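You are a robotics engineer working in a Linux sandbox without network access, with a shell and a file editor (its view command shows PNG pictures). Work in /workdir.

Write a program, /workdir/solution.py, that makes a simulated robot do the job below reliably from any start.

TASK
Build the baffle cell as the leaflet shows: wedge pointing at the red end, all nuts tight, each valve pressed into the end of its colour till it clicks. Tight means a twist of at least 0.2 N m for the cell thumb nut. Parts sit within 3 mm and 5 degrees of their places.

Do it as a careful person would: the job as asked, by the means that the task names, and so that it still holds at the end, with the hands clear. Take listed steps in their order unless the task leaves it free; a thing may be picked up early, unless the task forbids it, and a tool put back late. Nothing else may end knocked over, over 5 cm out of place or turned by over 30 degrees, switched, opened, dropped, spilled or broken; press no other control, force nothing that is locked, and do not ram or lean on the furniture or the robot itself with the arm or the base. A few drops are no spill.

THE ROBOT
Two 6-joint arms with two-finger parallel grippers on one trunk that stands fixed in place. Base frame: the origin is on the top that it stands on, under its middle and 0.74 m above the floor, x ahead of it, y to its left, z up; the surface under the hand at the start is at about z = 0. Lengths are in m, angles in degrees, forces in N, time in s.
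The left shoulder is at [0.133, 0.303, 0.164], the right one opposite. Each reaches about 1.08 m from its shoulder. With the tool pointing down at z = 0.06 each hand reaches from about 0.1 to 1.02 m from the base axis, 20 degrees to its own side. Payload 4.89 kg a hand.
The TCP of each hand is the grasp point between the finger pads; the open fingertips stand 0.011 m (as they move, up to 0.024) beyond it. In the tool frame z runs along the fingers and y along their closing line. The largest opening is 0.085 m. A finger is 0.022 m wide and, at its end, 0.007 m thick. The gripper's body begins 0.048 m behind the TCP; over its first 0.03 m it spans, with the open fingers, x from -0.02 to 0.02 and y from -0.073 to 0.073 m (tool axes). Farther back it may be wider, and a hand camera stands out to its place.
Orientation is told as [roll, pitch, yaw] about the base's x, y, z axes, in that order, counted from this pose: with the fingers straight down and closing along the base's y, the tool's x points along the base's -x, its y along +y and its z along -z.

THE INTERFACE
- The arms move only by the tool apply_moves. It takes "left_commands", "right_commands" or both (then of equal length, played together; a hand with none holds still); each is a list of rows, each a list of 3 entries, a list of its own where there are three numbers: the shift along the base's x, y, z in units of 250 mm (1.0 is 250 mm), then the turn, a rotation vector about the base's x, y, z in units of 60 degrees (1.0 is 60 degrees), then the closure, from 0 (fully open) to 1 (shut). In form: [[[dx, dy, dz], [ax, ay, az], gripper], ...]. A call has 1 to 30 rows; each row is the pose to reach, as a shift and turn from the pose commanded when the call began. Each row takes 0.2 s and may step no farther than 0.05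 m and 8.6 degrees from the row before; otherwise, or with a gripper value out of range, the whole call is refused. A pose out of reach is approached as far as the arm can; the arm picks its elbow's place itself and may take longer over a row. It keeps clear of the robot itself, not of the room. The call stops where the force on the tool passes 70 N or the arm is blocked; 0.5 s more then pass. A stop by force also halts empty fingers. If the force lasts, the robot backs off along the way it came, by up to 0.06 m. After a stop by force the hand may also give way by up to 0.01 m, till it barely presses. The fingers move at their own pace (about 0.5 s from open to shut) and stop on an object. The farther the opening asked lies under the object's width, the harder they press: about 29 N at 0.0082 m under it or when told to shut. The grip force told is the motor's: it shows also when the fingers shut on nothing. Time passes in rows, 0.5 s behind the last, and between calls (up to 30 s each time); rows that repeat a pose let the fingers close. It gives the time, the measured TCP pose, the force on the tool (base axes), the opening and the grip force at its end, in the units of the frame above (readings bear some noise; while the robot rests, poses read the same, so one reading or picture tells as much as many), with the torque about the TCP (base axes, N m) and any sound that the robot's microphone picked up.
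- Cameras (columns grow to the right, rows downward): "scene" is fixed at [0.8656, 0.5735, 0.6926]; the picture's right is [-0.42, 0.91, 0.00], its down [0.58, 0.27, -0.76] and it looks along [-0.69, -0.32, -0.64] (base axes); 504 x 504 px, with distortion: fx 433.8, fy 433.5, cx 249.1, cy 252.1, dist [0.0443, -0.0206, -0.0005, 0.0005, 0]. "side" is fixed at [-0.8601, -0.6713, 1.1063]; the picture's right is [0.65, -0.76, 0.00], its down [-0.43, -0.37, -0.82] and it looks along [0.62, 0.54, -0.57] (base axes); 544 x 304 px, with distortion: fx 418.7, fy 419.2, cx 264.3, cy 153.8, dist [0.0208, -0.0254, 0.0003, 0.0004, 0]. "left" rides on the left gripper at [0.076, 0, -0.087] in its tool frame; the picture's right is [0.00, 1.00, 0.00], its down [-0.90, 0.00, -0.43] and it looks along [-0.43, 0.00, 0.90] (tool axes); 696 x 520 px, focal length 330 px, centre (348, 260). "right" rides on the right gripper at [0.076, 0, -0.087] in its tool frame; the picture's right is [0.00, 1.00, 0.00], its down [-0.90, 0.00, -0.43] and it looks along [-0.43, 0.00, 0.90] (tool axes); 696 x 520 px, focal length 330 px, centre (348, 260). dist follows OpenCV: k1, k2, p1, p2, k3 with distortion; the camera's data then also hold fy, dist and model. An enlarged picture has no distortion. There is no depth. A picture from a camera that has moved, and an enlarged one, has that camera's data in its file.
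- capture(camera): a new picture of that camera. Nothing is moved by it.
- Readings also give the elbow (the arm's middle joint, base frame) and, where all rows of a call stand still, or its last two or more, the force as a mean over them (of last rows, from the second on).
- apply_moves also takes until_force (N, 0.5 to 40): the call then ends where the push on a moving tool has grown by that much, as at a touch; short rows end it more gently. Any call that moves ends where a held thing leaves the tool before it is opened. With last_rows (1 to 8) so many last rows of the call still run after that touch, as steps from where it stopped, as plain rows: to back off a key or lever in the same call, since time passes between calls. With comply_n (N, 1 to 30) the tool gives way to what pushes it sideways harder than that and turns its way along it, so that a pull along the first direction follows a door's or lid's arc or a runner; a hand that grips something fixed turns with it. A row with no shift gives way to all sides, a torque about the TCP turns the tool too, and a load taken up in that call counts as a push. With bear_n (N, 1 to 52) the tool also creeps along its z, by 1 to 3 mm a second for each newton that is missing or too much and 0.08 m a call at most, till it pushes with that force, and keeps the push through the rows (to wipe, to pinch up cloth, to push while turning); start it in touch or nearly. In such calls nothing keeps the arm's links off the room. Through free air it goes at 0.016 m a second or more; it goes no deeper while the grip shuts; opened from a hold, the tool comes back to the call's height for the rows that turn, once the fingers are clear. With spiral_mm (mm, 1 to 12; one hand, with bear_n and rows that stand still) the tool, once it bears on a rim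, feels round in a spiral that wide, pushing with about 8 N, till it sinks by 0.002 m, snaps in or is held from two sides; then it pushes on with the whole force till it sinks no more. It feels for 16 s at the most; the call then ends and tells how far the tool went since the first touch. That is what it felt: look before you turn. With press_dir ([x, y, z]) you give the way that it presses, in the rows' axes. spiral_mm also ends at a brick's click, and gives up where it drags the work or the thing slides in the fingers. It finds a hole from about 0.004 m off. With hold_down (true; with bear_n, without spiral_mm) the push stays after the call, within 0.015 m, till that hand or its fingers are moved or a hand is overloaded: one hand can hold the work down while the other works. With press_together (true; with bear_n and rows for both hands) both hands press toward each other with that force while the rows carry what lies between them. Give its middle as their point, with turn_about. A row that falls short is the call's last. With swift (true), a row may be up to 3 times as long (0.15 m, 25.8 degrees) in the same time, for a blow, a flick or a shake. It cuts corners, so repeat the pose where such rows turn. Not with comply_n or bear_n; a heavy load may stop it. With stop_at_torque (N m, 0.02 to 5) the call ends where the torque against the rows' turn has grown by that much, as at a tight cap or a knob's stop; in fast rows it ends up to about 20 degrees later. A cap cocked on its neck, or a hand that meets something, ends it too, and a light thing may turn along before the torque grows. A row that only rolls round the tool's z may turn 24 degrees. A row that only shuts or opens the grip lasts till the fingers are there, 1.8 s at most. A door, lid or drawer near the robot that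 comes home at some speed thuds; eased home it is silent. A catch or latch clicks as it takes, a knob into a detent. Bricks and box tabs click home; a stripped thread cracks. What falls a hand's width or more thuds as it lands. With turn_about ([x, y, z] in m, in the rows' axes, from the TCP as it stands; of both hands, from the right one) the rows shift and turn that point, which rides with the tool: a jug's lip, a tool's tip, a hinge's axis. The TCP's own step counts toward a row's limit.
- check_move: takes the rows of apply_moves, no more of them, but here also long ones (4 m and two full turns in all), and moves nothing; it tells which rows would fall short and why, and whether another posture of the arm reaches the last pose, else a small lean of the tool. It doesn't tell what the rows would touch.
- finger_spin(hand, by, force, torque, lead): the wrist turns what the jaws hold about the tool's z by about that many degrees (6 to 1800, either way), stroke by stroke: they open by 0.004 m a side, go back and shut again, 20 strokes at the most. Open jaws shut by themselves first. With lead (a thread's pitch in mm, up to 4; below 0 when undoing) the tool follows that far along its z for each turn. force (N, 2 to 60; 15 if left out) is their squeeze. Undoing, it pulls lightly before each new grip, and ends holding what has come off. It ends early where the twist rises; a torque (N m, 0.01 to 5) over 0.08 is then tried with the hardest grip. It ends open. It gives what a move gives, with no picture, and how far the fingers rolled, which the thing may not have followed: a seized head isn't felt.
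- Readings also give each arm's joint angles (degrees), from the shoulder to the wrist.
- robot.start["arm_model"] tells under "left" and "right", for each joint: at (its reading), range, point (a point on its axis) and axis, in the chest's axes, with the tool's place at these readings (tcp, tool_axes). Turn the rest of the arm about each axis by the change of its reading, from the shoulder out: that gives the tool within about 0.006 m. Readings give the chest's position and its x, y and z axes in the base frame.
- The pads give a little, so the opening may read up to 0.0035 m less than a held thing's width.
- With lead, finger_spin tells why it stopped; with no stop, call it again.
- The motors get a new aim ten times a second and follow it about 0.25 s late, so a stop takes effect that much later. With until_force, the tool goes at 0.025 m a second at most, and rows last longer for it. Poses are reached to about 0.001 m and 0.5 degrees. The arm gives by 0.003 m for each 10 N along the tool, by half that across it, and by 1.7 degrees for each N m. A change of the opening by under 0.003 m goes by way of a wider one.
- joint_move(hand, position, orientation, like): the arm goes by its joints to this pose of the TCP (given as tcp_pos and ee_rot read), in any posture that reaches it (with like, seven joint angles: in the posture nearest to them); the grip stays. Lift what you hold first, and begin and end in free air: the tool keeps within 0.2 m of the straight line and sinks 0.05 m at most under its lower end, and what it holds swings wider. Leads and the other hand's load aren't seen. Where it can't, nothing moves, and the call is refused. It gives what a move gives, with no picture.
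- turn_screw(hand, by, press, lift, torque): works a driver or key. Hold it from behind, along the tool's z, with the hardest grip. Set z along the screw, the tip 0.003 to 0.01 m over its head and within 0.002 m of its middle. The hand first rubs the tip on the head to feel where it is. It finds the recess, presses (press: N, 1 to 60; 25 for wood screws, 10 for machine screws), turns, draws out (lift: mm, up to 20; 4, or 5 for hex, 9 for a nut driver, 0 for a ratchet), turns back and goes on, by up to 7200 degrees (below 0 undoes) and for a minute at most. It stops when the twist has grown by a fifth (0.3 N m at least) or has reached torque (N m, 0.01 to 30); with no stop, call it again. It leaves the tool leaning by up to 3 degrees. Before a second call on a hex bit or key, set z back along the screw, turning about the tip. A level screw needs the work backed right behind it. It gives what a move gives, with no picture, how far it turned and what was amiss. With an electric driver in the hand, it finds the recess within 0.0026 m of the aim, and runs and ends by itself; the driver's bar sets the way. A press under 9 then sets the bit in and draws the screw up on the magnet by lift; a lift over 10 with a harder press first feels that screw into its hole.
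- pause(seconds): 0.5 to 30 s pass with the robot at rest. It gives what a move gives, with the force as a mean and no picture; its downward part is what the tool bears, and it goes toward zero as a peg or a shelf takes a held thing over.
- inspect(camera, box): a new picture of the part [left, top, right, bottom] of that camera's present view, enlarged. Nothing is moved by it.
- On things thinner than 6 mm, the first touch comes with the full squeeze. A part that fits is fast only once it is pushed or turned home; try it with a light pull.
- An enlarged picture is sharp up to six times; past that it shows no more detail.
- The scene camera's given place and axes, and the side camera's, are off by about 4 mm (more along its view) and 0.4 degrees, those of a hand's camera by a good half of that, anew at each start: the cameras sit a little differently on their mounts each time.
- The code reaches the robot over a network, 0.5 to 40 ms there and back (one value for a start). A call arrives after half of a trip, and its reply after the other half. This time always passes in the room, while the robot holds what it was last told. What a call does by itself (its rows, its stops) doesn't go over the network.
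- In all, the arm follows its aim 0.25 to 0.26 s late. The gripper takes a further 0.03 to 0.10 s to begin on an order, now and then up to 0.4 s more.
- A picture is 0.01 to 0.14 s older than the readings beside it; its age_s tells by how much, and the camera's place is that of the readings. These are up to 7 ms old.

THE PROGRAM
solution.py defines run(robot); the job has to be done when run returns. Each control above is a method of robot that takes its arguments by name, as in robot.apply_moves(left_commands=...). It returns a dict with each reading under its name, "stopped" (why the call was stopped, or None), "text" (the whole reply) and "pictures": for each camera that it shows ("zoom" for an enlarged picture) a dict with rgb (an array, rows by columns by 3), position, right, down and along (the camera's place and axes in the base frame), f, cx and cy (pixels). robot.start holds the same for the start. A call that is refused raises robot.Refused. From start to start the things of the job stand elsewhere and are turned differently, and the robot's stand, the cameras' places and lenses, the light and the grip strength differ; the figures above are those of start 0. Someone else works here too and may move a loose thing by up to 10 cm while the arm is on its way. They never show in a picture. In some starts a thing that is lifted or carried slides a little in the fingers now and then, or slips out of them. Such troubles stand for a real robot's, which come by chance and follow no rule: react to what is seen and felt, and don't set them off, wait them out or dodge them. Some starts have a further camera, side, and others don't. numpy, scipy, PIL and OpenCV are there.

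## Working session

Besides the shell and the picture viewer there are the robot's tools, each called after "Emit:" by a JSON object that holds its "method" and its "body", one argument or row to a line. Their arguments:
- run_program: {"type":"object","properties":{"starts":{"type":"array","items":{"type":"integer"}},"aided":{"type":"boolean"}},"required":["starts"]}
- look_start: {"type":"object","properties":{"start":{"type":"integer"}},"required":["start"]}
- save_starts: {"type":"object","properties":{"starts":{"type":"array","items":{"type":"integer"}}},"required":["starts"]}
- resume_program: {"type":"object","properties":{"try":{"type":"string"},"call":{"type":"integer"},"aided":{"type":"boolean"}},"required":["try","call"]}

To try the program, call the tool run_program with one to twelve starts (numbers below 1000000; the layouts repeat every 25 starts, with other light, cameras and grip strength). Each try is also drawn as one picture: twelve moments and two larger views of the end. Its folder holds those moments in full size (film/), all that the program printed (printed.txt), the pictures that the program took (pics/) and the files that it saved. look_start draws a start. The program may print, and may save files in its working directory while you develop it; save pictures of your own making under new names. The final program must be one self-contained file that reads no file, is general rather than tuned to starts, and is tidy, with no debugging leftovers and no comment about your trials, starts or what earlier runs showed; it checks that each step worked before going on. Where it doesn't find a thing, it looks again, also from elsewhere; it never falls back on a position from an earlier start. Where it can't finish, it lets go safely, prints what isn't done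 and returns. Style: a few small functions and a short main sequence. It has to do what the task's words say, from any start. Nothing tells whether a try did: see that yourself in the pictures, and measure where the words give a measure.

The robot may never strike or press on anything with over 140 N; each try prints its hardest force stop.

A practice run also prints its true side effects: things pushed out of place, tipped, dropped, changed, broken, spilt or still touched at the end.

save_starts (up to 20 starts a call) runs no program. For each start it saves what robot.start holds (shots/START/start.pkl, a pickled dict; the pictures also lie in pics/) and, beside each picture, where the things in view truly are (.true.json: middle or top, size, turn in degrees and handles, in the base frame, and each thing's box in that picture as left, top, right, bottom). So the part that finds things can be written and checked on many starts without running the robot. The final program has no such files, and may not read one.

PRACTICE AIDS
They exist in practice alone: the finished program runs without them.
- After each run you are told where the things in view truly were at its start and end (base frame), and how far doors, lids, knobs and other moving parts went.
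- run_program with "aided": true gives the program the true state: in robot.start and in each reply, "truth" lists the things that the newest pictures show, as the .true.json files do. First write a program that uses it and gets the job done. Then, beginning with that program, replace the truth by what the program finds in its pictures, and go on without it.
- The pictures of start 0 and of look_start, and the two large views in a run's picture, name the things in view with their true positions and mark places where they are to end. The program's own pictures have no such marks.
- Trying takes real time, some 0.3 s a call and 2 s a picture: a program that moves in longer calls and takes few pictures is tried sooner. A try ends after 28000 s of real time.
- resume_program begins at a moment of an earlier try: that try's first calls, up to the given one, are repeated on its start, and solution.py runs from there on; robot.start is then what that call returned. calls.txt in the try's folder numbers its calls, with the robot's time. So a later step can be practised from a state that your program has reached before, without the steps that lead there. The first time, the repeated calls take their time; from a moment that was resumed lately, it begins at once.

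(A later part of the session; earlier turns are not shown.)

```bash
cd /workdir && wc -l src/*.py && cat src/10_geometry.py src/20_shapes.py src/25_parts.py
```

```text
   74 src/10_geometry.py
   92 src/20_shapes.py
   70 src/25_parts.py
  216 src/30_vision.py
   87 src/35_plan_view.py
   69 src/40_body.py
  147 src/50_arm.py
  141 src/60_bench.py
  204 src/65_looking.py
  155 src/70_plans.py
  120 src/80_handling.py
  168 src/90_main.py
 1543 total
"""Builds the baffle cell: baffles, spacer strips, window, thumb nuts, valves."""
import functools
import itertools
from contextlib import suppress
from dataclasses import dataclass

import cv2
import numpy as np
from scipy.spatial.distance import cdist
from scipy.spatial.transform import Rotation

MM = 0.001
UP = np.array([0.0, 0.0, 1.0])
CHANCE = np.random.default_rng(0)


# ---------------------------------------------------------------- poses

def shift(x=0.0, y=0.0, z=0.0):
    pose = np.eye(4)
    pose[:3, 3] = x, y, z
    return pose


def turn(x=0.0, y=0.0, z=0.0):
    """The pose of a rotation vector in degrees."""
    pose = np.eye(4)
    pose[:3, :3] = cv2.Rodrigues(np.radians([x, y, z]))[0]
    return pose


def inverse(pose):
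    return np.linalg.inv(pose)


def apply(pose, points):
    """Points taken through a pose; or sets of points, each through its own."""
    offset = pose[:3, 3] if pose.ndim == 2 else pose[:, None, :3, 3]
    return points @ np.swapaxes(pose[..., :3, :3], -1, -2) + offset


def dot(first, second):
    return np.einsum("...i,...i", first, second)


def unit(vectors):
    return vectors / (np.sqrt(dot(vectors, vectors))[..., None] + 1e-12)


def difference(start, end):
    """Shift and rotation vector (degrees) from one pose to another, in base axes."""
    rotation = Rotation.from_matrix(end[:3, :3] @ start[:3, :3].T)
    return end[:3, 3] - start[:3, 3], rotation.as_rotvec(degrees=True)


def moved(pose, offset, rotation=(0, 0, 0)):
    """A pose shifted, and turned about its own origin, in base axes."""
    result = turn(*rotation) @ pose
    result[:3, 3] = pose[:3, 3] + offset
    return result


def gap(first, second):
    """Distance and angle between two poses."""
    return tuple(np.linalg.norm(part) for part in difference(first, second))


def tilt(pose):
    return np.degrees(np.arccos(np.clip(pose[2, 2], -1, 1)))


def swing(start, end):
    """The least rotation vector (degrees) that takes one direction into another."""
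    return unit(np.cross(start, end)) * np.degrees(np.arccos(np.clip(start @ end, -1, 1)))
# ---------------------------------------------------------------- shapes (sizes in mm)

def outline(corners, z):
    return np.c_[corners, np.full(len(corners), z)] * MM


def oblong(length, width, z, x=0, y=0):
    return outline(np.array([[-1, -1], [1, -1], [1, 1], [-1, 1]]) * [length / 2, width / 2] + [x, y], z)


def circle(diameter, z, x=0, y=0, corners=24):
    angles = (np.arange(corners) - 0.5) * 2 * np.pi / corners
    return outline(np.c_[np.cos(angles), np.sin(angles)] * diameter / 2 + [x, y], z)


def sample_edges(starts, ends, faces, other_faces):
    """Rows of [point, direction, normal of one face, normal of the other] along straight edges."""
    rows = []
    for start, end, face, other in np.stack(np.broadcast_arrays(starts, ends, faces, other_faces), 1):
        length = np.linalg.norm(end - start)
        count = int(np.ceil(min(length / (1.7 * MM), 8 + length / (6.1 * MM))))
        rows += [np.r_[start + (end - start) * (i + 0.5) / count, unit(end - start), face, other]
                 for i in range(count)]
    return np.array(rows)


class Solid:
    """A convex body between two outlines. With a tone, its silhouette is looked for in pictures."""

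    def __init__(self, low, high, tone=None):
        self.tone, self.corners = tone, np.vstack([low, high])
        low_next, high_next = np.roll(low, -1, 0), np.roll(high, -1, 0)
        axis = unit(np.cross(low[1] - low[0], low[2] - low[1]))
        sides = unit(np.cross(low_next - low, high - low))
        self.normals = np.vstack([sides, axis, -axis])
        self.offsets = np.sum(self.normals * np.vstack([low, high[0], low[0]]), 1)
        self.edges = np.vstack([sample_edges(low, low_next, sides, -axis),
                                sample_edges(high, high_next, sides, axis),
                                sample_edges(low, high, sides, np.roll(sides, 1, 0))])

    def distance(self, points):
        return (points @ self.normals.T - self.offsets).max(-1)

    def hides(self, points, eye):
        """Which points lie behind this body as seen from the eye."""
        height = points @ self.normals.T - self.offsets + 0.2 * MM
        slope = (eye - points) @ self.normals.T + 1e-15
        enters = np.where(slope < 0, -height / slope, 0).max(1)
        leaves = np.where(slope > 0, -height / slope, 1).min(1)
        return enters < leaves


class Rim:
    """The rim of a hole in a top face; the tone is that of the inside."""

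    def __init__(self, corners, tone):
        following = np.roll(corners, -1, 0)
        outward = unit(np.cross(following - corners, UP))
        self.tone = tone
        self.edges = sample_edges(corners, following, 0.01 * outward + UP, 0.01 * outward - UP)


def box(length, width, bottom, top, x=0, y=0, tone=None):
    return Solid(oblong(length, width, bottom, x, y), oblong(length, width, top, x, y), tone)


def rod(diameter, bottom, top, x=0, y=0, tone=None):
    return Solid(circle(diameter, bottom, x, y), circle(diameter, top, x, y), tone)


def slab(corners, top, tone=None):
    return Solid(outline(corners, 0), outline(corners, top), tone)


class Shape:
    """Solids, the rims of holes in them, and panes: solids that one sees through."""

    def __init__(self, solids, rims=(), panes=()):
        self.opaque, self.solids = solids, [*solids, *panes]
        self.corners = np.vstack([solid.corners for solid in self.solids])
        shown = [feature for feature in [*solids, *rims] if feature.tone]
        self.edges = np.vstack([np.zeros((0, 12))] + [feature.edges for feature in shown])
        self.tones = np.array([feature.tone for feature in shown for _ in feature.edges])

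    def distance(self, pose, points):
        local = apply(inverse(pose), points)
        return np.min([solid.distance(local) for solid in self.solids], 0)

    def hides(self, pose, points, eye):
        back = inverse(pose)
        points, eye = apply(back, points), apply(back, eye)
        return np.any([solid.hides(points, eye) for solid in self.opaque], 0)
# ---------------------------------------------------------------- the parts, as the leaflet draws them
# The cell's x runs from the red end to the blue end. Each part's origin is on its underside.

STUDS, KEYS = [(x, y) for x in (-78, 78) for y in (-33, 33)], (-52, 0, 52)
PLATE_TOP, KEY_TOP, PORT_TOP, SLEEVE_TOP, STUD_TOP = 13, 19, 35, 35, 51
ALL_ROUND = range(0, 360, 15)


@dataclass(frozen=True, eq=False)
class Kind:
    name: str
    shape: Shape
    marks: list               # (tone, outline): the patches that it shows from above
    turns: range              # the turns to look for it in, degrees
    alike: tuple = (0, 180)   # the turns that leave it the same
    grips: tuple = ()         # (place along x in mm, turn of the hand in degrees, width in mm)
    end_grips: tuple = ()     # further grips, good only for fetching it to a better place
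    tips: float = 2           # height of the fingertips over its underside while held, mm


def round_grips(width):
    return tuple((0, angle, width) for angle in ALL_ROUND)


def valve_kind(colour):
    spout = Solid(*(apply(turn(x=-90), circle(6.1, z, y=-29.4)) for z in (7.6, 19.7)), "edge")
    collar = Solid(*(circle(17.5, z, corners=6) for z in (13.7, 18.5)), "crease")
    shape = Shape([rod(20.5, 44.3, 56.5, tone=colour), spout, box(15.2, 15.2, 20, 38.5, tone="crease"), collar,
                   rod(9.6, 0, 13.7, tone="edge")])
    return Kind(f"{colour} valve", shape, [(colour, circle(21, 52))], range(1), (0,), round_grips(21), tips=44)


def baffle_kind(name, tone, corners, alike, grips):
    shape = Shape([slab(corners, 10, tone)], [Rim(oblong(11, 4.9, 10), "edge")])
    return Kind(name, shape, [(tone, outline(corners, 7))], range(0, 360 // len(alike), 15), alike, grips)


CELL = Kind("cell base", Shape(
    [box(280, 100, 0, PLATE_TOP),
     box(38.5, 87.5, PLATE_TOP, 31, x=-120.1, tone="red"), rod(18.6, 31, PORT_TOP, x=-120.1, tone="green"),
     box(38.5, 87.5, PLATE_TOP, 31, x=120.1, tone="blue"), rod(18.6, 31, PORT_TOP, x=120.1, tone="yellow"),
     *[rod(7.8, PLATE_TOP, STUD_TOP - 0.7, x, y) for x, y in STUDS],
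     *[box(10.5, 4.5, PLATE_TOP, KEY_TOP, x) for x in KEYS]]),
    [("red", oblong(39, 88, 28, x=-120)), ("blue", oblong(39, 88, 28, x=120))], range(0, 360, 4), (0,))
WEDGE = baffle_kind("wedge baffle", "yellow", [(-16.8, 0), (-2.9, -12.9), (11.9, -12.9), (11.9, 12.9), (-2.9, 12.9)],
                    (0,), ((4, 0, 26), (4, 180, 26)))
DIAMOND = baffle_kind("diamond baffle", "green", [(-17.7, 0), (0, -14.8), (17.7, 0), (0, 14.8)],
                      (0, 180), tuple((0, angle, 23) for angle in (39.8, 140.2, 219.8, 320.2)))
BAR = baffle_kind("bar baffle", "orange", [(-8.8, -15.8), (8.8, -15.8), (8.8, 15.8), (-8.8, 15.8)],
                  (0, 180), ((0, 90, 18), (0, 270, 18), (0, 0, 32), (0, 180, 32)))
STRIP = Kind("spacer strip",
             Shape([box(198, 21.5, 0, 10, tone="dark")], [Rim(circle(9.4, 10, x), "edge") for x in (-78, 78)]),
             [("dark", oblong(198, 23, 7))], range(0, 180, 3), grips=((-27, 0, 22), (27, 180, 22)),
             end_grips=tuple((x, angle, 22) for x in (-85, -55, 55, 85) for angle in (0, 180)))
WINDOW = Kind("window", Shape(
    [rod(21.8, 4, 29.5), *[rod(12, 4, 12.5, x, y) for x, y in STUDS]],
    [Rim(circle(21.8, 29.5), "light"), *[Rim(circle(8.8, 12.5, x, y), "dark") for x, y in STUDS]], [box(198, 88, 0, 4)]),
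    [("glass", oblong(198, 88, 3)), ("light", circle(22, 28)), *[("dark", circle(10, 12, x, y)) for x, y in STUDS]],
    range(0, 180, 3), grips=round_grips(22), tips=13)
NUT = Kind("thumb nut",
           Shape([rod(26.8, 5.5, 14.3, tone="yellow"), rod(16, 0, 5.5, tone="edge")],
                 [Rim(circle(8.7, z), "edge") for z in (0, 15)]),
           [("brass", circle(27, 11))], range(1), tuple(ALL_ROUND), round_grips(27), tips=4)
RED_VALVE, BLUE_VALVE = valve_kind("red"), valve_kind("blue")
STAND = Kind("fitting stand", Shape([box(110, 40, 0, 20)]), [("metal", oblong(112, 42, 16))], range(0, 180, 5))
LEAFLET = Kind("leaflet", Shape([Solid(oblong(195, 420, 0, x=97.5), oblong(10, 420, 268, x=145), "edge")]),
               [("paper", oblong(14, 420, 3, x=7))], range(-20, 21), (0,))
LOGBOOK = Kind("logbook", Shape([box(215, 165, 0, 14, tone="edge")]), [("red", oblong(210, 145, 14))], range(0, 180, 5))
VALVES = RED_VALVE, BLUE_VALVE
INVENTORY = CELL, LEAFLET, LOGBOOK, STRIP, STRIP, WEDGE, DIAMOND, BAR, NUT, NUT, NUT, NUT, *VALVES, WINDOW, STAND
```

```bash
cd /workdir && cat src/30_vision.py src/35_plan_view.py
```

```text
# ---------------------------------------------------------------- fitting shapes to pictures

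COLOUR_TONES = {"red": (1, -1, 0), "blue": (-1, 0, 1), "green": (-1, 1, 0),
                "yellow": (0.5, 0.5, -1), "orange": (1, 0, -1)}
EITHER_WAY = "edge", "crease"                      # tones of edges that may be lighter on either side
EDGE_STEP = 0.05                                   # the least change of tone that counts as an edge


def tone_image(rgb, tone):
    """How much each pixel is of a tone. Colours are told apart from shading."""
    rgb = rgb.astype(np.float32)
    if tone in COLOUR_TONES:
        return rgb @ np.float32(COLOUR_TONES[tone]) / (rgb.sum(-1) + 30)
    return np.log(rgb.mean(-1) + 40) * (-0.5 if tone == "dark" else 0.5)


class View:
    """A picture with the pose of its camera, and the things known to stand in its way."""

    def __init__(self, picture, pose, screens=()):
        self.picture, self.pose, self.screens = picture, pose, list(screens)
        self.size, self.images = np.array(picture["rgb"].shape[1::-1]), {}

    def rgb(self):
        return cv2.GaussianBlur(self.picture["rgb"].astype(np.float32), (0, 0), 0.8)

    def pixels(self, points):
        local = apply(inverse(self.pose), points)
        centre = np.array([self.picture["cx"], self.picture["cy"]]) - 0.5
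        return local[..., :2] / np.maximum(local[..., 2:], 1e-3) * self.picture["f"] + centre

    def pixel_size(self, point):
        return np.linalg.norm(point - self.pose[:3, 3]) / self.picture["f"]

    def shows(self, points):
        pixels, eye = self.pixels(points), self.pose[:3, 3]
        shown = ((pixels > 3) & (pixels < self.size - 4)).all(1)
        for shape, pose in self.screens:
            shown[shown] = ~shape.hides(pose, points[shown], eye)
        return shown

    def sample(self, points, tone=None):
        if tone not in self.images:
            self.images[tone] = tone_image(self.rgb, tone) if tone else self.rgb
        return self.look_up(self.images[tone], points)

    def look_up(self, image, points):
        pixels = self.pixels(points).astype(np.float32)
        return cv2.remap(image, pixels[..., 0], pixels[..., 1], cv2.INTER_LINEAR, borderMode=cv2.BORDER_REPLICATE)


def silhouette(shape, pose, view):
    """The visible edge points of a shape: places, directions, outward normals and tones."""
    eye = view.pose[:3, 3]
    points = apply(pose, shape.edges[:, :3])
    along, face, other = (shape.edges[:, i:i + 3] @ pose[:3, :3].T for i in (3, 6, 9))
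    rays = unit(eye - points)
    facing = np.sum([np.sum(normal * rays, 1) > 0 for normal in (face, other)], 0)
    keep = (facing == 1) | (facing == 2) & (shape.tones == "crease")
    keep[keep] = view.shows(points[keep])
    keep[keep] = ~shape.hides(pose, points[keep], eye)
    outward = unit(np.cross(along, rays))
    outward *= np.sign(np.sum(outward * (face + other), 1))[:, None]
    return points[keep], along[keep], outward[keep], shape.tones[keep]


def find_edges(view, points, along, outward, tones, reach):
    """For each edge point: how far outward the picture has its edge, and how clear that is (0 to 1)."""
    if not len(points):
        return np.zeros(0), np.zeros(0)
    step = max(0.7 * view.pixel_size(points.mean(0)), reach / 14)
    count = int(np.ceil(reach / step)) + 1
    steps = np.arange(-count - 2, count + 3) * step
    drops = np.zeros((len(points), 2 * count + 1))
    for tone in set(tones):
        rows = tones == tone
        line = points[rows, None] + outward[rows, None] * steps[:, None]
        profile = np.mean([view.sample(line + along[rows, None] * side * MM, tone)
                           for side in (-0.5, 0, 0.5)], 0)
        drop = (profile[:, :-4] + profile[:, 1:-3] - profile[:, 3:-1] - profile[:, 4:]) / 2
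        drops[rows] = np.abs(drop) if tone in EITHER_WAY else drop
    steps = steps[2:-2]
    peaks = (drops[:, 1:-1] >= drops[:, :-2]) & (drops[:, 1:-1] > drops[:, 2:])
    merit = np.sqrt(np.maximum(drops, 0)) * np.exp(-0.5 * (steps / max(reach, 2 * step)) ** 2)
    best = np.argmax(merit[:, 1:-1] * peaks, 1) + 1
    rows = np.arange(len(points))
    before, peak, after = (drops[rows, best + i] for i in (-1, 0, 1))
    fraction = np.clip((after - before) / (2 * (2 * peak - before - after) + 1e-9), -0.5, 0.5)
    return steps[best] + fraction * step, np.clip(peak / EDGE_STEP - 0.3, 0, 1) * peaks[rows, best - 1]


def twist_rows(points, outward, origin):
    """How far edges move outward (mm) for each mm of shift and each degree of turn about the origin."""
    return np.c_[outward, np.cross(points - origin, outward) * np.radians(1) / MM]


def solve_robustly(rows, offsets, weights, spread, drift, tolerance):
    """Least squares that ignores stray edges; the sum of drift and result is held to its spread."""
    stiffness = 1 / np.maximum(spread, 1e-4) ** 2
    change = np.zeros(rows.shape[1])
    for scale in tolerance * np.array([4, 2, 1, 1]):
        trust = weights / (1 + ((offsets - rows @ change) / scale) ** 2) ** 2
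        weighted = rows.T * trust
        change = np.linalg.solve(weighted @ rows + np.diag(stiffness), weighted @ offsets - stiffness * drift)
    return change


def narrowing(reach):
    """Search widths from the first reach down to the last."""
    return [*np.geomspace(reach, 0.8 * MM, max(2, int(2.5 * np.log2(reach / (0.5 * MM))))), 0.8 * MM]


def hits(shape, pose, views, within=0.45 * MM):
    """For each visible edge point of a shape, how clearly the pictures show it where it should be."""
    found = []
    for view in views:
        slack = max(within, 1.6 * view.pixel_size(pose[:3, 3]))
        offsets, clarity = find_edges(view, *silhouette(shape, pose, view), 3 * slack)
        found.append(clarity * (np.abs(offsets) < slack))
    return np.concatenate(found)


def match(shape, pose, views):
    """The share of a shape's visible edges that the pictures show."""
    found = hits(shape, pose, views)
    return found.sum() / max(len(found), 20)


def support(shape, pose, views, within=0.45 * MM):
    """How much the pictures speak for a pose; edges that it hides count for nothing."""
    return np.sum(hits(shape, pose, views, within) - 0.25)


def fit(shape, pose, views, spread, reach, camera_spread=(0,) * 6):
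    """Move a shape onto its edges, which lie within a reach of it.

    spread: how free it is along (mm) and about (degrees) each axis. With a camera_spread the views'
    cameras are moved too, all alike in their own axes.
    """
    drift = np.zeros(12)
    for width in narrowing(reach):
        rows, offsets, weights = [], [], []
        for view in views:
            points, along, outward, tones = silhouette(shape, pose, view)
            offset, clarity = find_edges(view, points, along, outward, tones, width)
            rows.append(np.c_[twist_rows(points, outward, pose[:3, 3]),
                              -twist_rows(apply(inverse(view.pose), points), outward @ view.pose[:3, :3], 0)])
            offsets.append(offset / MM)
            weights.append(clarity)
        change = solve_robustly(np.vstack(rows), np.concatenate(offsets), np.concatenate(weights),
                                np.r_[spread, camera_spread], drift, width / MM / 2)
        drift += change
        pose = moved(pose, change[:3] * MM, change[3:6])
        for view in views:
            view.pose = view.pose @ moved(np.eye(4), change[6:9] * MM, change[9:])
    return pose


def best_fit(shape, guesses, views, spread, reach):
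    poses = [fit(shape, guess, views, spread, reach) for guess in guesses]
    return max(poses, key=lambda pose: support(shape, pose, views))


def clearly_best(shape, likely, unlikely, views, odds):
    """The likely one of two poses, unless the pictures speak for the other by some odds."""
    return unlikely if support(shape, unlikely, views) > odds * support(shape, likely, views) + 2 else likely


def rough_support(shape, poses, views, width):
    """Like support(), but coarse, and for many poses at once: how the tones drop across the silhouette."""
    total = 0
    for view, tone in itertools.product(views, sorted(set(shape.tones))):
        edges = np.float32(shape.edges[shape.tones == tone])
        points, along, face, other = np.split(edges[::1 + len(edges) // 70], 4, 1)
        rays = unit(np.float32(inverse(poses) @ view.pose[:, 3])[:, None, :3] - points)
        outward = np.cross(along, rays)
        outward *= np.sign(dot(outward, face + other))[..., None]
        step = unit(outward) * (0.4 * width if tone in EITHER_WAY else width)
        drops = view.sample(apply(poses, points - step), tone) - view.sample(apply(poses, points + step), tone)
        weights = np.sqrt(dot(outward, outward)) * (dot(rays, face) * dot(rays, other) < 0)
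        clarity = np.tanh(drops / (3 * EDGE_STEP))
        total += dot(weights, 0.5 * np.abs(clarity) - 0.12 if tone in EITHER_WAY else clarity - 0.25)
    return total


def scattered(poses, count, shifts, turns):
    """Chance poses round each of some poses; the spreads are along (m) and about (degrees) their own axes."""
    poses = np.repeat(poses, count, 0)
    steps = np.tile(np.eye(4), (len(poses), 1, 1))
    steps[:, :3, 3] = CHANCE.normal(size=(len(poses), 3)) * shifts
    steps[:, :3, :3] = Rotation.from_rotvec(CHANCE.normal(size=(len(poses), 3)) * turns, degrees=True).as_matrix()
    return poses @ steps


def search(shape, guess, views, obstacles, spread=0.025, turns=None):
    """Likely poses of a shape within some centimetres of a guess, however it lies, and clear of obstacles.

    Many chance poses climb toward better support, and the weaker ones drop out on the way.
    """
    def scores(poses, width):
        points = apply(poses, core)
        room = np.min([points[..., 2]] + [other.distance(place, points) for other, place in obstacles], (0, 2))
        return rough_support(shape, poses @ inverse(middle), views, width) - 1000 * (room < 0)

    body, size = shape.solids[0].corners, np.ptp(shape.corners, axis=0)
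    middle, core = shift(*body.mean(0)), body[::len(body) // 8] - body.mean(0)
    core = np.vstack([core - np.clip(core, -2.5 * MM, 2.5 * MM), np.zeros(3)])
    leverage = np.degrees(2 / np.sqrt(size @ size - size ** 2))  # degrees that move its ends by a metre
    poses = np.vstack([scattered([guess @ middle], 7000, spread, (turns or 0.035 * leverage) * axes) for axes in (UP, 1)])
    for count, width in zip(np.geomspace(200, 10, 16).astype(int), np.geomspace(4 * MM, 1.2 * MM, 16)):
        poses = poses[np.argsort(-scores(poses, width))[:count]]
        steps = width * np.repeat([0, 0.3, 1, 2.5], [1, 8, 8, 8])
        broods = np.stack([scattered(poses, 1, step, step * leverage) for step in steps], 1)
        poses = broods[np.arange(count), scores(broods.reshape(-1, 4, 4), width).reshape(count, -1).argmax(1)]
    return poses @ inverse(middle)
# ---------------------------------------------------------------- finding things on the table

TILE = 3 * MM
GRID = np.stack(np.meshgrid(np.arange(-0.1, 0.7, TILE), np.arange(-0.6, 0.85, TILE), [0.0], indexing="ij"), -1)[:, :, 0]
# Colours are measured from the table's own. Strong ones: hue and its spread (degrees), full saturation.
HUES = {"red": (2, 12, 0.5), "orange": (30, 10, 0.4), "brass": (82, 28, 0.25), "yellow": (81, 8, 0.75),
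        "green": (151, 20, 0.35), "blue": (-112, 20, 0.45)}
TINTS = {"table": (0, 0, 0.03), "metal": (-0.06, -0.115, 0.035), "paper": (-0.03, -0.065, 0.03),
         "glass": (-0.042, 0, 0.018)}


def likeness(rgb, tone):
    """How much each pixel is of a tone, from 0 to 1. The table's colour is (1, 1, 1)."""
    light = rgb.mean(-1)
    u, v = (rgb[..., 0] - rgb[..., 1]) / (light + 0.02), (rgb[..., 1] - rgb[..., 2]) / (light + 0.02)
    if tone in HUES:
        hue, spread, full = HUES[tone]
        strength = np.clip(2 * np.hypot(u, v) / full - 1, 0, 1)
        return strength * np.exp(-0.5 * ((np.degrees(np.arctan2(v, u)) - hue) / spread) ** 2)
    if tone in TINTS:
        tint_u, tint_v, spread = TINTS[tone]
        return np.clip(5 * light - 2.5, 0, 1) * np.exp(-0.5 * ((u - tint_u) ** 2 + (v - tint_v) ** 2) / spread ** 2)
    return np.clip((0.74 - light) / 0.26 if tone == "dark" else (light - 1) / 0.3, 0, 1)


def paint(corners, size, grown=0):
    """The pixels that the hull of some corners covers."""
    canvas = np.zeros(size, np.uint8)
    cv2.fillConvexPoly(canvas, cv2.convexHull(np.int32(np.round(corners * 16))), 1, shift=4)
    return cv2.dilate(canvas, cv2.getStructuringElement(cv2.MORPH_ELLIPSE, (2 * grown + 1, 2 * grown + 1)))


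def stencil(corners):
    """A filter that tells how much more lies within an outline than round it."""
    half = int(np.abs(corners[:, :2]).max() / TILE) + 5
    size, fine = 2 * half + 1, (corners[:, 1::-1] / TILE + half) * 3 + 1
    inside, wider = (cv2.resize(np.float32(paint(fine, (3 * size, 3 * size), grown)), (size, size),
                                interpolation=cv2.INTER_AREA) for grown in (0, 9))
    return inside / inside.sum() - 1.4 * (wider - inside) / (wider - inside).sum()


class PlanView:
    """The table from above, pieced together from some views."""

    def __init__(self, views):
        self.views, self.weights, self.colours, self.maps = views, [], [], {}
        coarse = GRID[2::4, 2::4]
        for view in views:
            shown = np.uint8(view.shows(coarse.reshape(-1, 3))).reshape(coarse.shape[:2])
            shown = cv2.resize(shown, GRID.shape[1::-1], interpolation=cv2.INTER_NEAREST)
            steepness = view.pose[2, 3] / np.linalg.norm(GRID - view.pose[:3, 3], axis=-1)
            weight = np.float32(cv2.erode(shown, np.ones((3, 3))) * steepness ** 3)
            self.weights.append(weight)
            self.colours.append(view.rgb / np.median(view.sample(GRID)[weight > 0.4], 0))
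        self.interest = np.clip(0.4 + 2 * cv2.GaussianBlur(self.map("table", 0), (0, 0), 0.03 / TILE), 0, 1)

    def map(self, tone, height):
        if (tone, height) not in self.maps:
            total = sum(weight * view.look_up(likeness(colours, tone), GRID + height * UP)
                        for view, colours, weight in zip(self.views, self.colours, self.weights))
            self.maps[tone, height] = total / (sum(self.weights) + 1e-3)
        return self.maps[tone, height]

    def claim(self, kind, pose):
        """Paint over a known thing, so that it is not found again."""
        self.maps = {}
        for (view, colours), solid in itertools.product(zip(self.views, self.colours), kind.shape.solids):
            corners = apply(pose, solid.corners)
            if solid.tone and apply(inverse(view.pose), corners)[:, 2].min() > 0:
                colours[paint(view.pixels(corners), colours.shape[:2], 3) > 0] = 1

    def favour(self, place):
        """Think less of what lies far from a place."""
        self.interest *= np.clip((0.8 - np.linalg.norm(GRID - place, axis=-1)) / 0.38, 0, 1)

    def find(self, kind, height, trust=1):
        """How likely the likeliest pose is for a kind of thing with its underside at a height, and that pose."""
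        best = -1, None
        for angle in kind.turns:
            pose = shift(z=height) @ turn(z=angle)
            scores = trust * np.mean([cv2.filter2D(self.map(tone, round(height + corners[0, 2], 3)) * self.interest, -1,
                                                   stencil(apply(pose, corners)), borderType=cv2.BORDER_REPLICATE)
                                      for tone, corners in kind.marks], 0)
            place = np.unravel_index(scores.argmax(), scores.shape)
            if scores[place] > best[0]:
                best = scores[place], moved(pose, GRID[place])
        return best
```

```bash
cd /workdir && cat src/40_body.py src/50_arm.py src/60_bench.py
```

```text
# ---------------------------------------------------------------- the robot's own body

DOWN = np.diag([-1.0, 1, -1, 1])                   # the tool's axes with the fingers straight down
CAMERA = shift(0.0757, 0, -0.0872) @ turn(y=-25.5) @ turn(z=90)
FULL_OPENING = 0.085
UPPER_ARM, FOREARM, SHOULDER_ASIDE, WRIST_ASIDE, WRIST_AHEAD, HAND = 0.425, 0.392, 0.138, 0.134, 0.1, 0.242
LINK_RADII = np.repeat([0.063, 0.066, 0.056, 0.06, 0.046, 0.048, 0.048, 0.044], 6)
INNER_LINKS, MOVING_LINKS, WRIST_LINKS = slice(0, 18), slice(12, None), slice(30, None)
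FOOT = Shape([rod(150, 0, 60)])
TRUNK = Shape([rod(100, 0, 90), box(190, 56, 85, 112, x=-20), Solid(circle(32, 110), circle(32, 900, x=-210))])


def fingertip_reach(opening):
    """How far the fingertips stand beyond the TCP."""
    return 0.0243 - 2.7 * (opening - 0.015) ** 2


@functools.cache
def hand_shape(opening):
    """The gripper in the tool frame, for an opening in whole mm. The camera comes last."""
    tip, inner = fingertip_reach(opening * MM) / MM, opening / 2
    fingers = [solid for side in (-1, 1) for solid in (
        box(22, 7.5, tip - 38, tip, y=side * (inner + 3.75)),
        box(17, 8, tip - 38, tip - 6, y=side * (inner + 11)),
        box(32, 33, -48, tip - 38, y=side * (inner + 16)))]
    return Shape([*fingers, box(40, 112 + 0.42 * opening, -92, -48), box(96, 76, -150, -78, x=-10),
                  box(42, 32, -118, -78, x=82)])


@functools.cache
def skin(shape):
    """Points spread over the edges of a shape, about 5 mm apart."""
    points = np.vstack([shape.corners] + [solid.edges[:, :3] for solid in shape.solids])
    return points[np.unique(np.round(points / (5 * MM)), axis=0, return_index=True)[1]]


class Posture:
    """Where an arm's links lie for a tool pose, with the elbow up. side: 1 right arm, -1 left."""

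    def __init__(self, foot, side, pose):
        fingers = pose[:3, 2]
        wrist = pose[:3, 3] - HAND * fingers
        out = wrist - foot
        self.radius = np.hypot(out[0], out[1])
        heading = np.arctan2(out[1], out[0]) - side * np.arcsin(min(1, WRIST_ASIDE / self.radius))
        ahead = np.array([np.cos(heading), np.sin(heading), 0])
        aside = side * np.array([-ahead[1], ahead[0], 0])
        self.neck = side * unit(np.cross(fingers, aside))
        self.roll = np.degrees(np.arctan2(self.neck @ pose[:3, 1], -self.neck @ pose[:3, 0]))
        knuckle = wrist - WRIST_AHEAD * self.neck
        forearm_end = knuckle - WRIST_ASIDE * aside
        span = np.linalg.norm(forearm_end - foot)
        cosine = (UPPER_ARM ** 2 + span ** 2 - FOREARM ** 2) / (2 * UPPER_ARM * span)
        rise = np.arctan2((forearm_end - foot)[2], (forearm_end - foot) @ ahead) + np.arccos(np.clip(cosine, -1, 1))
        elbow = foot + UPPER_ARM * (np.cos(rise) * ahead + np.sin(rise) * UP)
        joints = np.array([foot * [1, 1, 0.2], foot, foot + SHOULDER_ASIDE * aside, elbow + SHOULDER_ASIDE * aside,
                           elbow, forearm_end, knuckle, wrist, wrist + 0.13 * fingers])
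        shares = np.linspace(0, 1, 6)[:, None]
        self.balls = (joints[:-1, None] * (1 - shares) + joints[1:, None] * shares).reshape(-1, 3)
        self.possible = (self.radius > WRIST_ASIDE + 0.04 and 0.165 < span < 0.8 and abs(self.roll) < 168
                         and abs(heading) < 2.6 and abs(fingers @ aside) < 0.85 and self.neck @ ahead > 0)

    def distance(self, points, links=slice(None)):
        return (cdist(points, self.balls[links]) - LINK_RADII[links]).min(1)

    def hides(self, pose, points, eye):
        rays, balls = unit(points - eye), apply(pose, self.balls) - eye
        along = np.clip(rays @ balls.T, 0, np.linalg.norm(points - eye, axis=1)[:, None])
        return (np.sum(balls ** 2, 1) - along ** 2 < (1.25 * LINK_RADII) ** 2).any(1)
# ---------------------------------------------------------------- driving an arm

GIVE = 0.0003                                      # how far the arm yields for each newton


class Setback(Exception):
    """A step did not go as it should."""


class Lost(Setback):
    """A thing is not where it was last seen."""


def between(start, end, share):
    offset, rotation = difference(start, end)
    return moved(start, offset * share, rotation * share)


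def in_steps(start, poses, length, angle):
    """The straight ways through some poses, cut into steps no longer than a length and an angle."""
    steps = []
    for first, second in zip([start, *poses], poses):
        count = int(np.ceil(max(np.divide(gap(first, second), (length, angle))) - 1e-6))
        steps += [between(first, second, (i + 1) / count) for i in range(count)]
    return steps


def camera_pose(picture):
    pose = shift(*picture["position"])
    pose[:3, :3] = Rotation.from_matrix(np.c_[picture["right"], picture["down"], picture["along"]]).as_matrix()
    return pose


class Arm:
    """One arm with its gripper and camera. Its poses are told in the frame of its camera's readings."""

    def __init__(self, robot, name):
        self.robot, self.name, self.side = robot, name, 1 if name == "right" else -1
        self.foot = np.add(robot.start["chest position"], robot.start["arm_model"][name]["point"][0])
        self.parked = shift(*(self.foot + [-0.1, self.side * 0.2, 0.3])) @ turn(z=self.side * 90) @ DOWN
        self.mount = np.eye(4)                     # how the camera truly sits, from where it is said to
        self.calibrated = False
        self.bias = np.zeros(3)                    # from the TCP's reading to what the camera's reading implies
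        self.closure = 0.0
        self.held, self.load = None, None          # the thing in the hand, and its pose in the tool's frame
        self.sounds = ""
        self.read(robot.start)

    def read(self, reply):
        self.reply = reply
        self.sounds += "".join(line for line in reply["text"].splitlines() if line.startswith("heard"))
        self.width = reply[f"{self.name}_grip_width"]
        self.pose = shift(*(reply[f"{self.name}_tcp_pos"] + self.bias))
        self.pose[:3, :3] = Rotation.from_euler("xyz", reply[f"{self.name}_ee_rot"], degrees=True).as_matrix()
        self.pose = self.meant = self.pose @ DOWN  # meant: the pose last commanded, as well as it is known
        if self.held:
            self.held.pose = self.pose @ self.load
        return reply

    def posture(self, pose):
        return Posture(self.foot, self.side, pose)

    def rows(self, poses):
        rows, last = [], np.zeros(3)
        for pose in poses:
            offset, rotation = difference(self.meant, pose)
            last = min(rotation, rotation - 360 * unit(rotation), key=lambda r: np.linalg.norm(r - last))
            rows.append([(offset / 0.25).tolist(), (last / 60).tolist(), float(self.closure)])
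        return {f"{self.name}_commands": rows}

    def play(self, poses, **options):
        """One call through some poses; tells why it was stopped, if it was."""
        stopped = self.read(self.robot.apply_moves(**self.rows(poses), **options))["stopped"]
        if not stopped and gap(self.pose, poses[-1])[0] < 0.003:
            self.meant = between(poses[-1], self.pose, 0.35)  # most of what a move leaves over is chance
        return stopped

    def reaches(self, poses):
        """Ask the robot whether it can follow some poses from where it stands."""
        poses = poses if len(poses) <= 30 else [poses[i] for i in np.linspace(0, len(poses) - 1, 30).astype(int)]
        try:
            return "fall short" not in self.robot.check_move(**self.rows(poses))["text"]
        except self.robot.Refused:
            return False

    def follow(self, poses, step=0.04, **options):
        """Move through free air and come to rest."""
        goal = poses[-1]
        for _ in range(20):
            steps = in_steps(self.meant, poses, step, 7.5) or [goal]
            steps, poses = steps[:26], steps[26:]
            stopped = self.play(steps + [goal] * (0 if poses else 4), **options)
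            short = gap(self.pose, steps[-1])[0]
            if stopped or short > 0.03:
                raise Setback(f"the {self.name} arm {stopped or 'fell short'}")
            if not poses and short < 0.004:
                return
            poses = poses or [goal]
        raise Setback(f"the {self.name} arm fell short")

    def aim(self, target):
        """Come down gently to a pose in short stages, each of which corrects the last."""
        for height in (0.006, 0.003, 0):
            self.follow([moved(target, height * UP)], step=0.01, until_force=12)

    def feel(self, target, force):
        """Move slowly toward a pose; tells whether a touch ended the move."""
        steps = in_steps(self.meant, [target], max(0.003, gap(self.meant, target)[0] / 26), 3)
        return bool(self.play(steps + [target] * 3, until_force=force))

    def bear_down(self, force, **options):
        self.play([self.meant] * 4, bear_n=force, press_dir=[0, 0, -1], **options)

    def ease(self):
        """Take the weight of the arm off what it rests on."""
        push = self.reply[f"{self.name}_ft_force"][2]
        if push > 4:
            self.play([moved(self.meant, GIVE * push * UP)] * 3)

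    def set_opening(self, opening):
        closure = float(np.clip(1 - opening / FULL_OPENING, 0, 1))
        if closure != self.closure:
            self.closure = closure
            self.play([self.meant] * 2)

    def view_at(self, pose, picture=None, screens=()):
        """What the camera sees with the tool at a pose; without a picture, only its field of view."""
        picture = picture or self.robot.start["pictures"][self.name]
        hand = Shape(hand_shape(round(self.width / MM)).solids[:-2])
        return View(picture, pose @ CAMERA @ self.mount, [(hand, pose), *screens])

    def photograph(self, points=None, screens=()):
        """A picture from where the arm rests: the whole field, or enlarged round some points."""
        if points is None:
            picture = self.robot.capture(camera=self.name)["pictures"][self.name]
        else:
            field = self.view_at(self.pose)
            size = field.size
            pixels = np.clip(field.pixels(points), 0, size)
            half = size * np.clip((np.ptp(pixels, axis=0) / size).max() / 2 + 0.02, 1 / 11, 0.5)
            middle = np.clip((pixels.min(0) + pixels.max(0)) / 2, half, size - half)
            window = np.r_[middle - half, middle + half].astype(int).tolist()
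            picture = self.robot.inspect(camera=self.name, box=window)["pictures"]["zoom"]
        pose = camera_pose(picture) @ inverse(CAMERA)
        offset = pose[:3, 3] - self.pose[:3, 3]
        self.bias, self.pose, self.meant = self.bias + offset, pose, moved(self.meant, offset)
        return self.view_at(pose, picture, screens)
# ---------------------------------------------------------------- what stands where, and the free ways between

LINK_MARGIN = 0.01                                 # the links are known less well than the fingers
MARGINS = 0.02, 0.008, 0.002                       # the room to keep on a way, if its ends have as much
CROSSING_HEIGHTS = 0, 0.12, 0.16, 0.24, 0.36, 0.5
BOWS = (0, 0), (0.1, 0), (0, 0.1), (0.2, 0), (0, 0.25)
WAYS_OUT = (lambda pose: pose,                     # how a way leaves its ends: at once,
            lambda pose: pose @ shift(z=-0.08),    # back along the fingers, or forward, away from the trunk
            lambda pose: shift(max(0, 0.2 - pose[0, 3])) @ pose)


@dataclass(eq=False)
class Thing:
    kind: Kind
    pose: np.ndarray
    seat: np.ndarray = None                        # its pose in the cell's frame, once it is fitted


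def parting(shape, pose, other, other_pose):
    """About how far two shapes are apart."""
    points, other_points = apply(pose, skin(shape)), apply(other_pose, skin(other))
    rough = max((points.min(0) - other_points.max(0)).max(), (other_points.min(0) - points.max(0)).max())
    if rough > 0.03:
        return rough
    return min(other.distance(other_pose, points).min(), shape.distance(pose, other_points).min())


def crossing(arm, start, end, outward=0.0, forward=0.0):
    """Poses from start to end that swing round the front of the arm's foot and keep the wrist off its limits.

    The way may bow outward from the foot, or forward.
    """
    ends = np.array([start[:3, 3], end[:3, 3]]) - arm.foot
    radii, headings = np.hypot(ends[:, 0], ends[:, 1]), np.arctan2(ends[:, 1], ends[:, 0])
    rolls = [arm.posture(pose).roll for pose in (start, end)]
    length = max(gap(start, end)[0], 0.32 * np.ptp(headings)) + outward + 2 * forward
    poses = []
    for share in np.linspace(0, 1, 2 + int(length / 0.03 + np.ptp(rolls) / 7))[1:]:
        weights, bow = np.array([1 - share, share]), np.sin(np.pi * share)
        x, y, z = weights @ ends
        radius, heading = max(np.hypot(x, y), min(weights @ radii, 0.32) + outward * bow), weights @ headings
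        place = arm.foot + [radius * np.cos(heading) + forward * bow, radius * np.sin(heading), z]
        pose = moved(DOWN, place, swing(-UP, unit(weights @ [start[:3, 2], end[:3, 2]])))
        poses.append(pose @ turn(z=weights @ rolls - arm.posture(pose).roll))
    return poses


class Bench:
    """The two arms and the things on the table, as last seen."""

    def __init__(self, robot):
        self.robot = robot
        self.arms = [Arm(robot, "left"), Arm(robot, "right")]
        self.cell = Thing(CELL, None)
        self.things = []
        self.handled = set()                       # the kinds of part that a hand has lifted
        self.misses = []                           # things that a close look did not find where they seemed to be

    def other(self, arm):
        return self.arms[arm is self.arms[0]]

    def obstacles(self, spared=()):
        return [(TRUNK, np.eye(4)), *[(FOOT, shift(*arm.foot[:2])) for arm in self.arms],
                *[(thing.kind.shape, thing.pose) for thing in self.things if thing not in spared]]

    def clearance(self, arm, pose, opening, spared=(), load=None, alone=False):
        """The least gap round an arm with its tool at a pose.

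        load: a held shape with its pose in the hand. alone: as it would be with the other arm parked.
        """
        own, idle = arm.posture(pose), self.other(arm)
        if not own.possible:
            return -1
        idle_pose = idle.parked if alone else idle.pose
        other = idle.posture(idle_pose)
        obstacles = [*self.obstacles(spared), (hand_shape(round(FULL_OPENING / MM)), idle_pose)]
        links, radii = own.balls[MOVING_LINKS], LINK_RADII[MOVING_LINKS] + LINK_MARGIN
        gaps = [(own.distance(own.balls[WRIST_LINKS], INNER_LINKS) - LINK_RADII[WRIST_LINKS]).min(),
                (other.distance(links) - radii).min(), (links[:, 2] - radii).min(),
                *[(shape.distance(place, links) - radii).min() for shape, place in obstacles]]
        bodies = [(hand_shape(round(opening / MM)), pose, LINK_MARGIN)]
        for shape, place, margin in bodies + ([(load[0], pose @ load[1], 0)] if load else []):
            points = apply(place, skin(shape))
            gaps += [points[:, 2].min(), own.distance(points, INNER_LINKS).min() - margin,
                     other.distance(points).min() - margin,
                     *[parting(shape, place, *obstacle) for obstacle in obstacles]]
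        return min(gaps)

    def room(self, arm, pose, alone=False):
        """The clearance of an arm with its fingers as they stand, and with what they hold."""
        load = arm.held and (arm.held.kind.shape, arm.load)
        return self.clearance(arm, pose, arm.width, [arm.held], load, alone)

    def routes(self, arm, goal):
        """The clear ways for an arm to a tool pose, the roomiest and plainest first."""
        def clear(pose, margin):
            near_ends = min(room + 0.1 * gap(pose, end)[0] for end, room in ends)
            return self.room(arm, pose) > min(margin, near_ends)

        start = arm.pose
        ends = [(end, max(self.room(arm, end) - 0.003, -0.02)) for end in (start, goal)]
        for margin, way_out, height, bow in itertools.product(MARGINS, WAYS_OUT, CROSSING_HEIGHTS, BOWS):
            drawn = way_out(start), way_out(goal)
            first, last = (moved(pose, UP * max(0, height - pose[2, 3])) for pose in drawn)
            way = [*in_steps(start, [drawn[0], first], 0.03, 9), *crossing(arm, first, last, *bow),
                   *in_steps(last, [drawn[1], goal], 0.03, 9)]
            if all(clear(pose, margin) for pose in way[::3] + way[1::3] + way[2::3]):
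                yield way

    def route(self, arm, goal, onward=()):
        """A clear way to a goal that the robot says it can follow, with some poses after it; or None."""
        ways = itertools.islice(self.routes(arm, goal), 3)
        return next((way for way in ways if arm.reaches([*way, *onward])), None)

    def travel(self, arm, goal):
        way = self.route(arm, goal)
        if way is None:
            raise Setback(f"the {arm.name} arm has no free way to {goal[:3, 3].round(2)}")
        arm.follow(way)

    def park(self, arm):
        """Fold an arm away, high up, with its shoulder turned off the table."""
        if gap(arm.pose, arm.parked)[0] > 0.01:
            self.travel(arm, arm.parked)

    def neighbours(self, thing):
        return [obstacle for obstacle in self.obstacles([thing]) if parting(thing.kind.shape, thing.pose, *obstacle) < 0.08]

    def screens(self, thing):
        """What may stand between a camera and a thing."""
        return [(arm.posture(arm.pose), np.eye(4)) for arm in self.arms] + self.neighbours(thing)

    def place(self, thing, pose):
        """Note where a thing is. What is fitted to the cell goes with it."""
        thing.pose = pose
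        for part in self.things if thing is self.cell else ():
            if part.seat is not None:
                part.pose = pose @ part.seat

    def loose(self, kind):
        return [thing for thing in self.things if thing.kind is kind and thing.seat is None]
```

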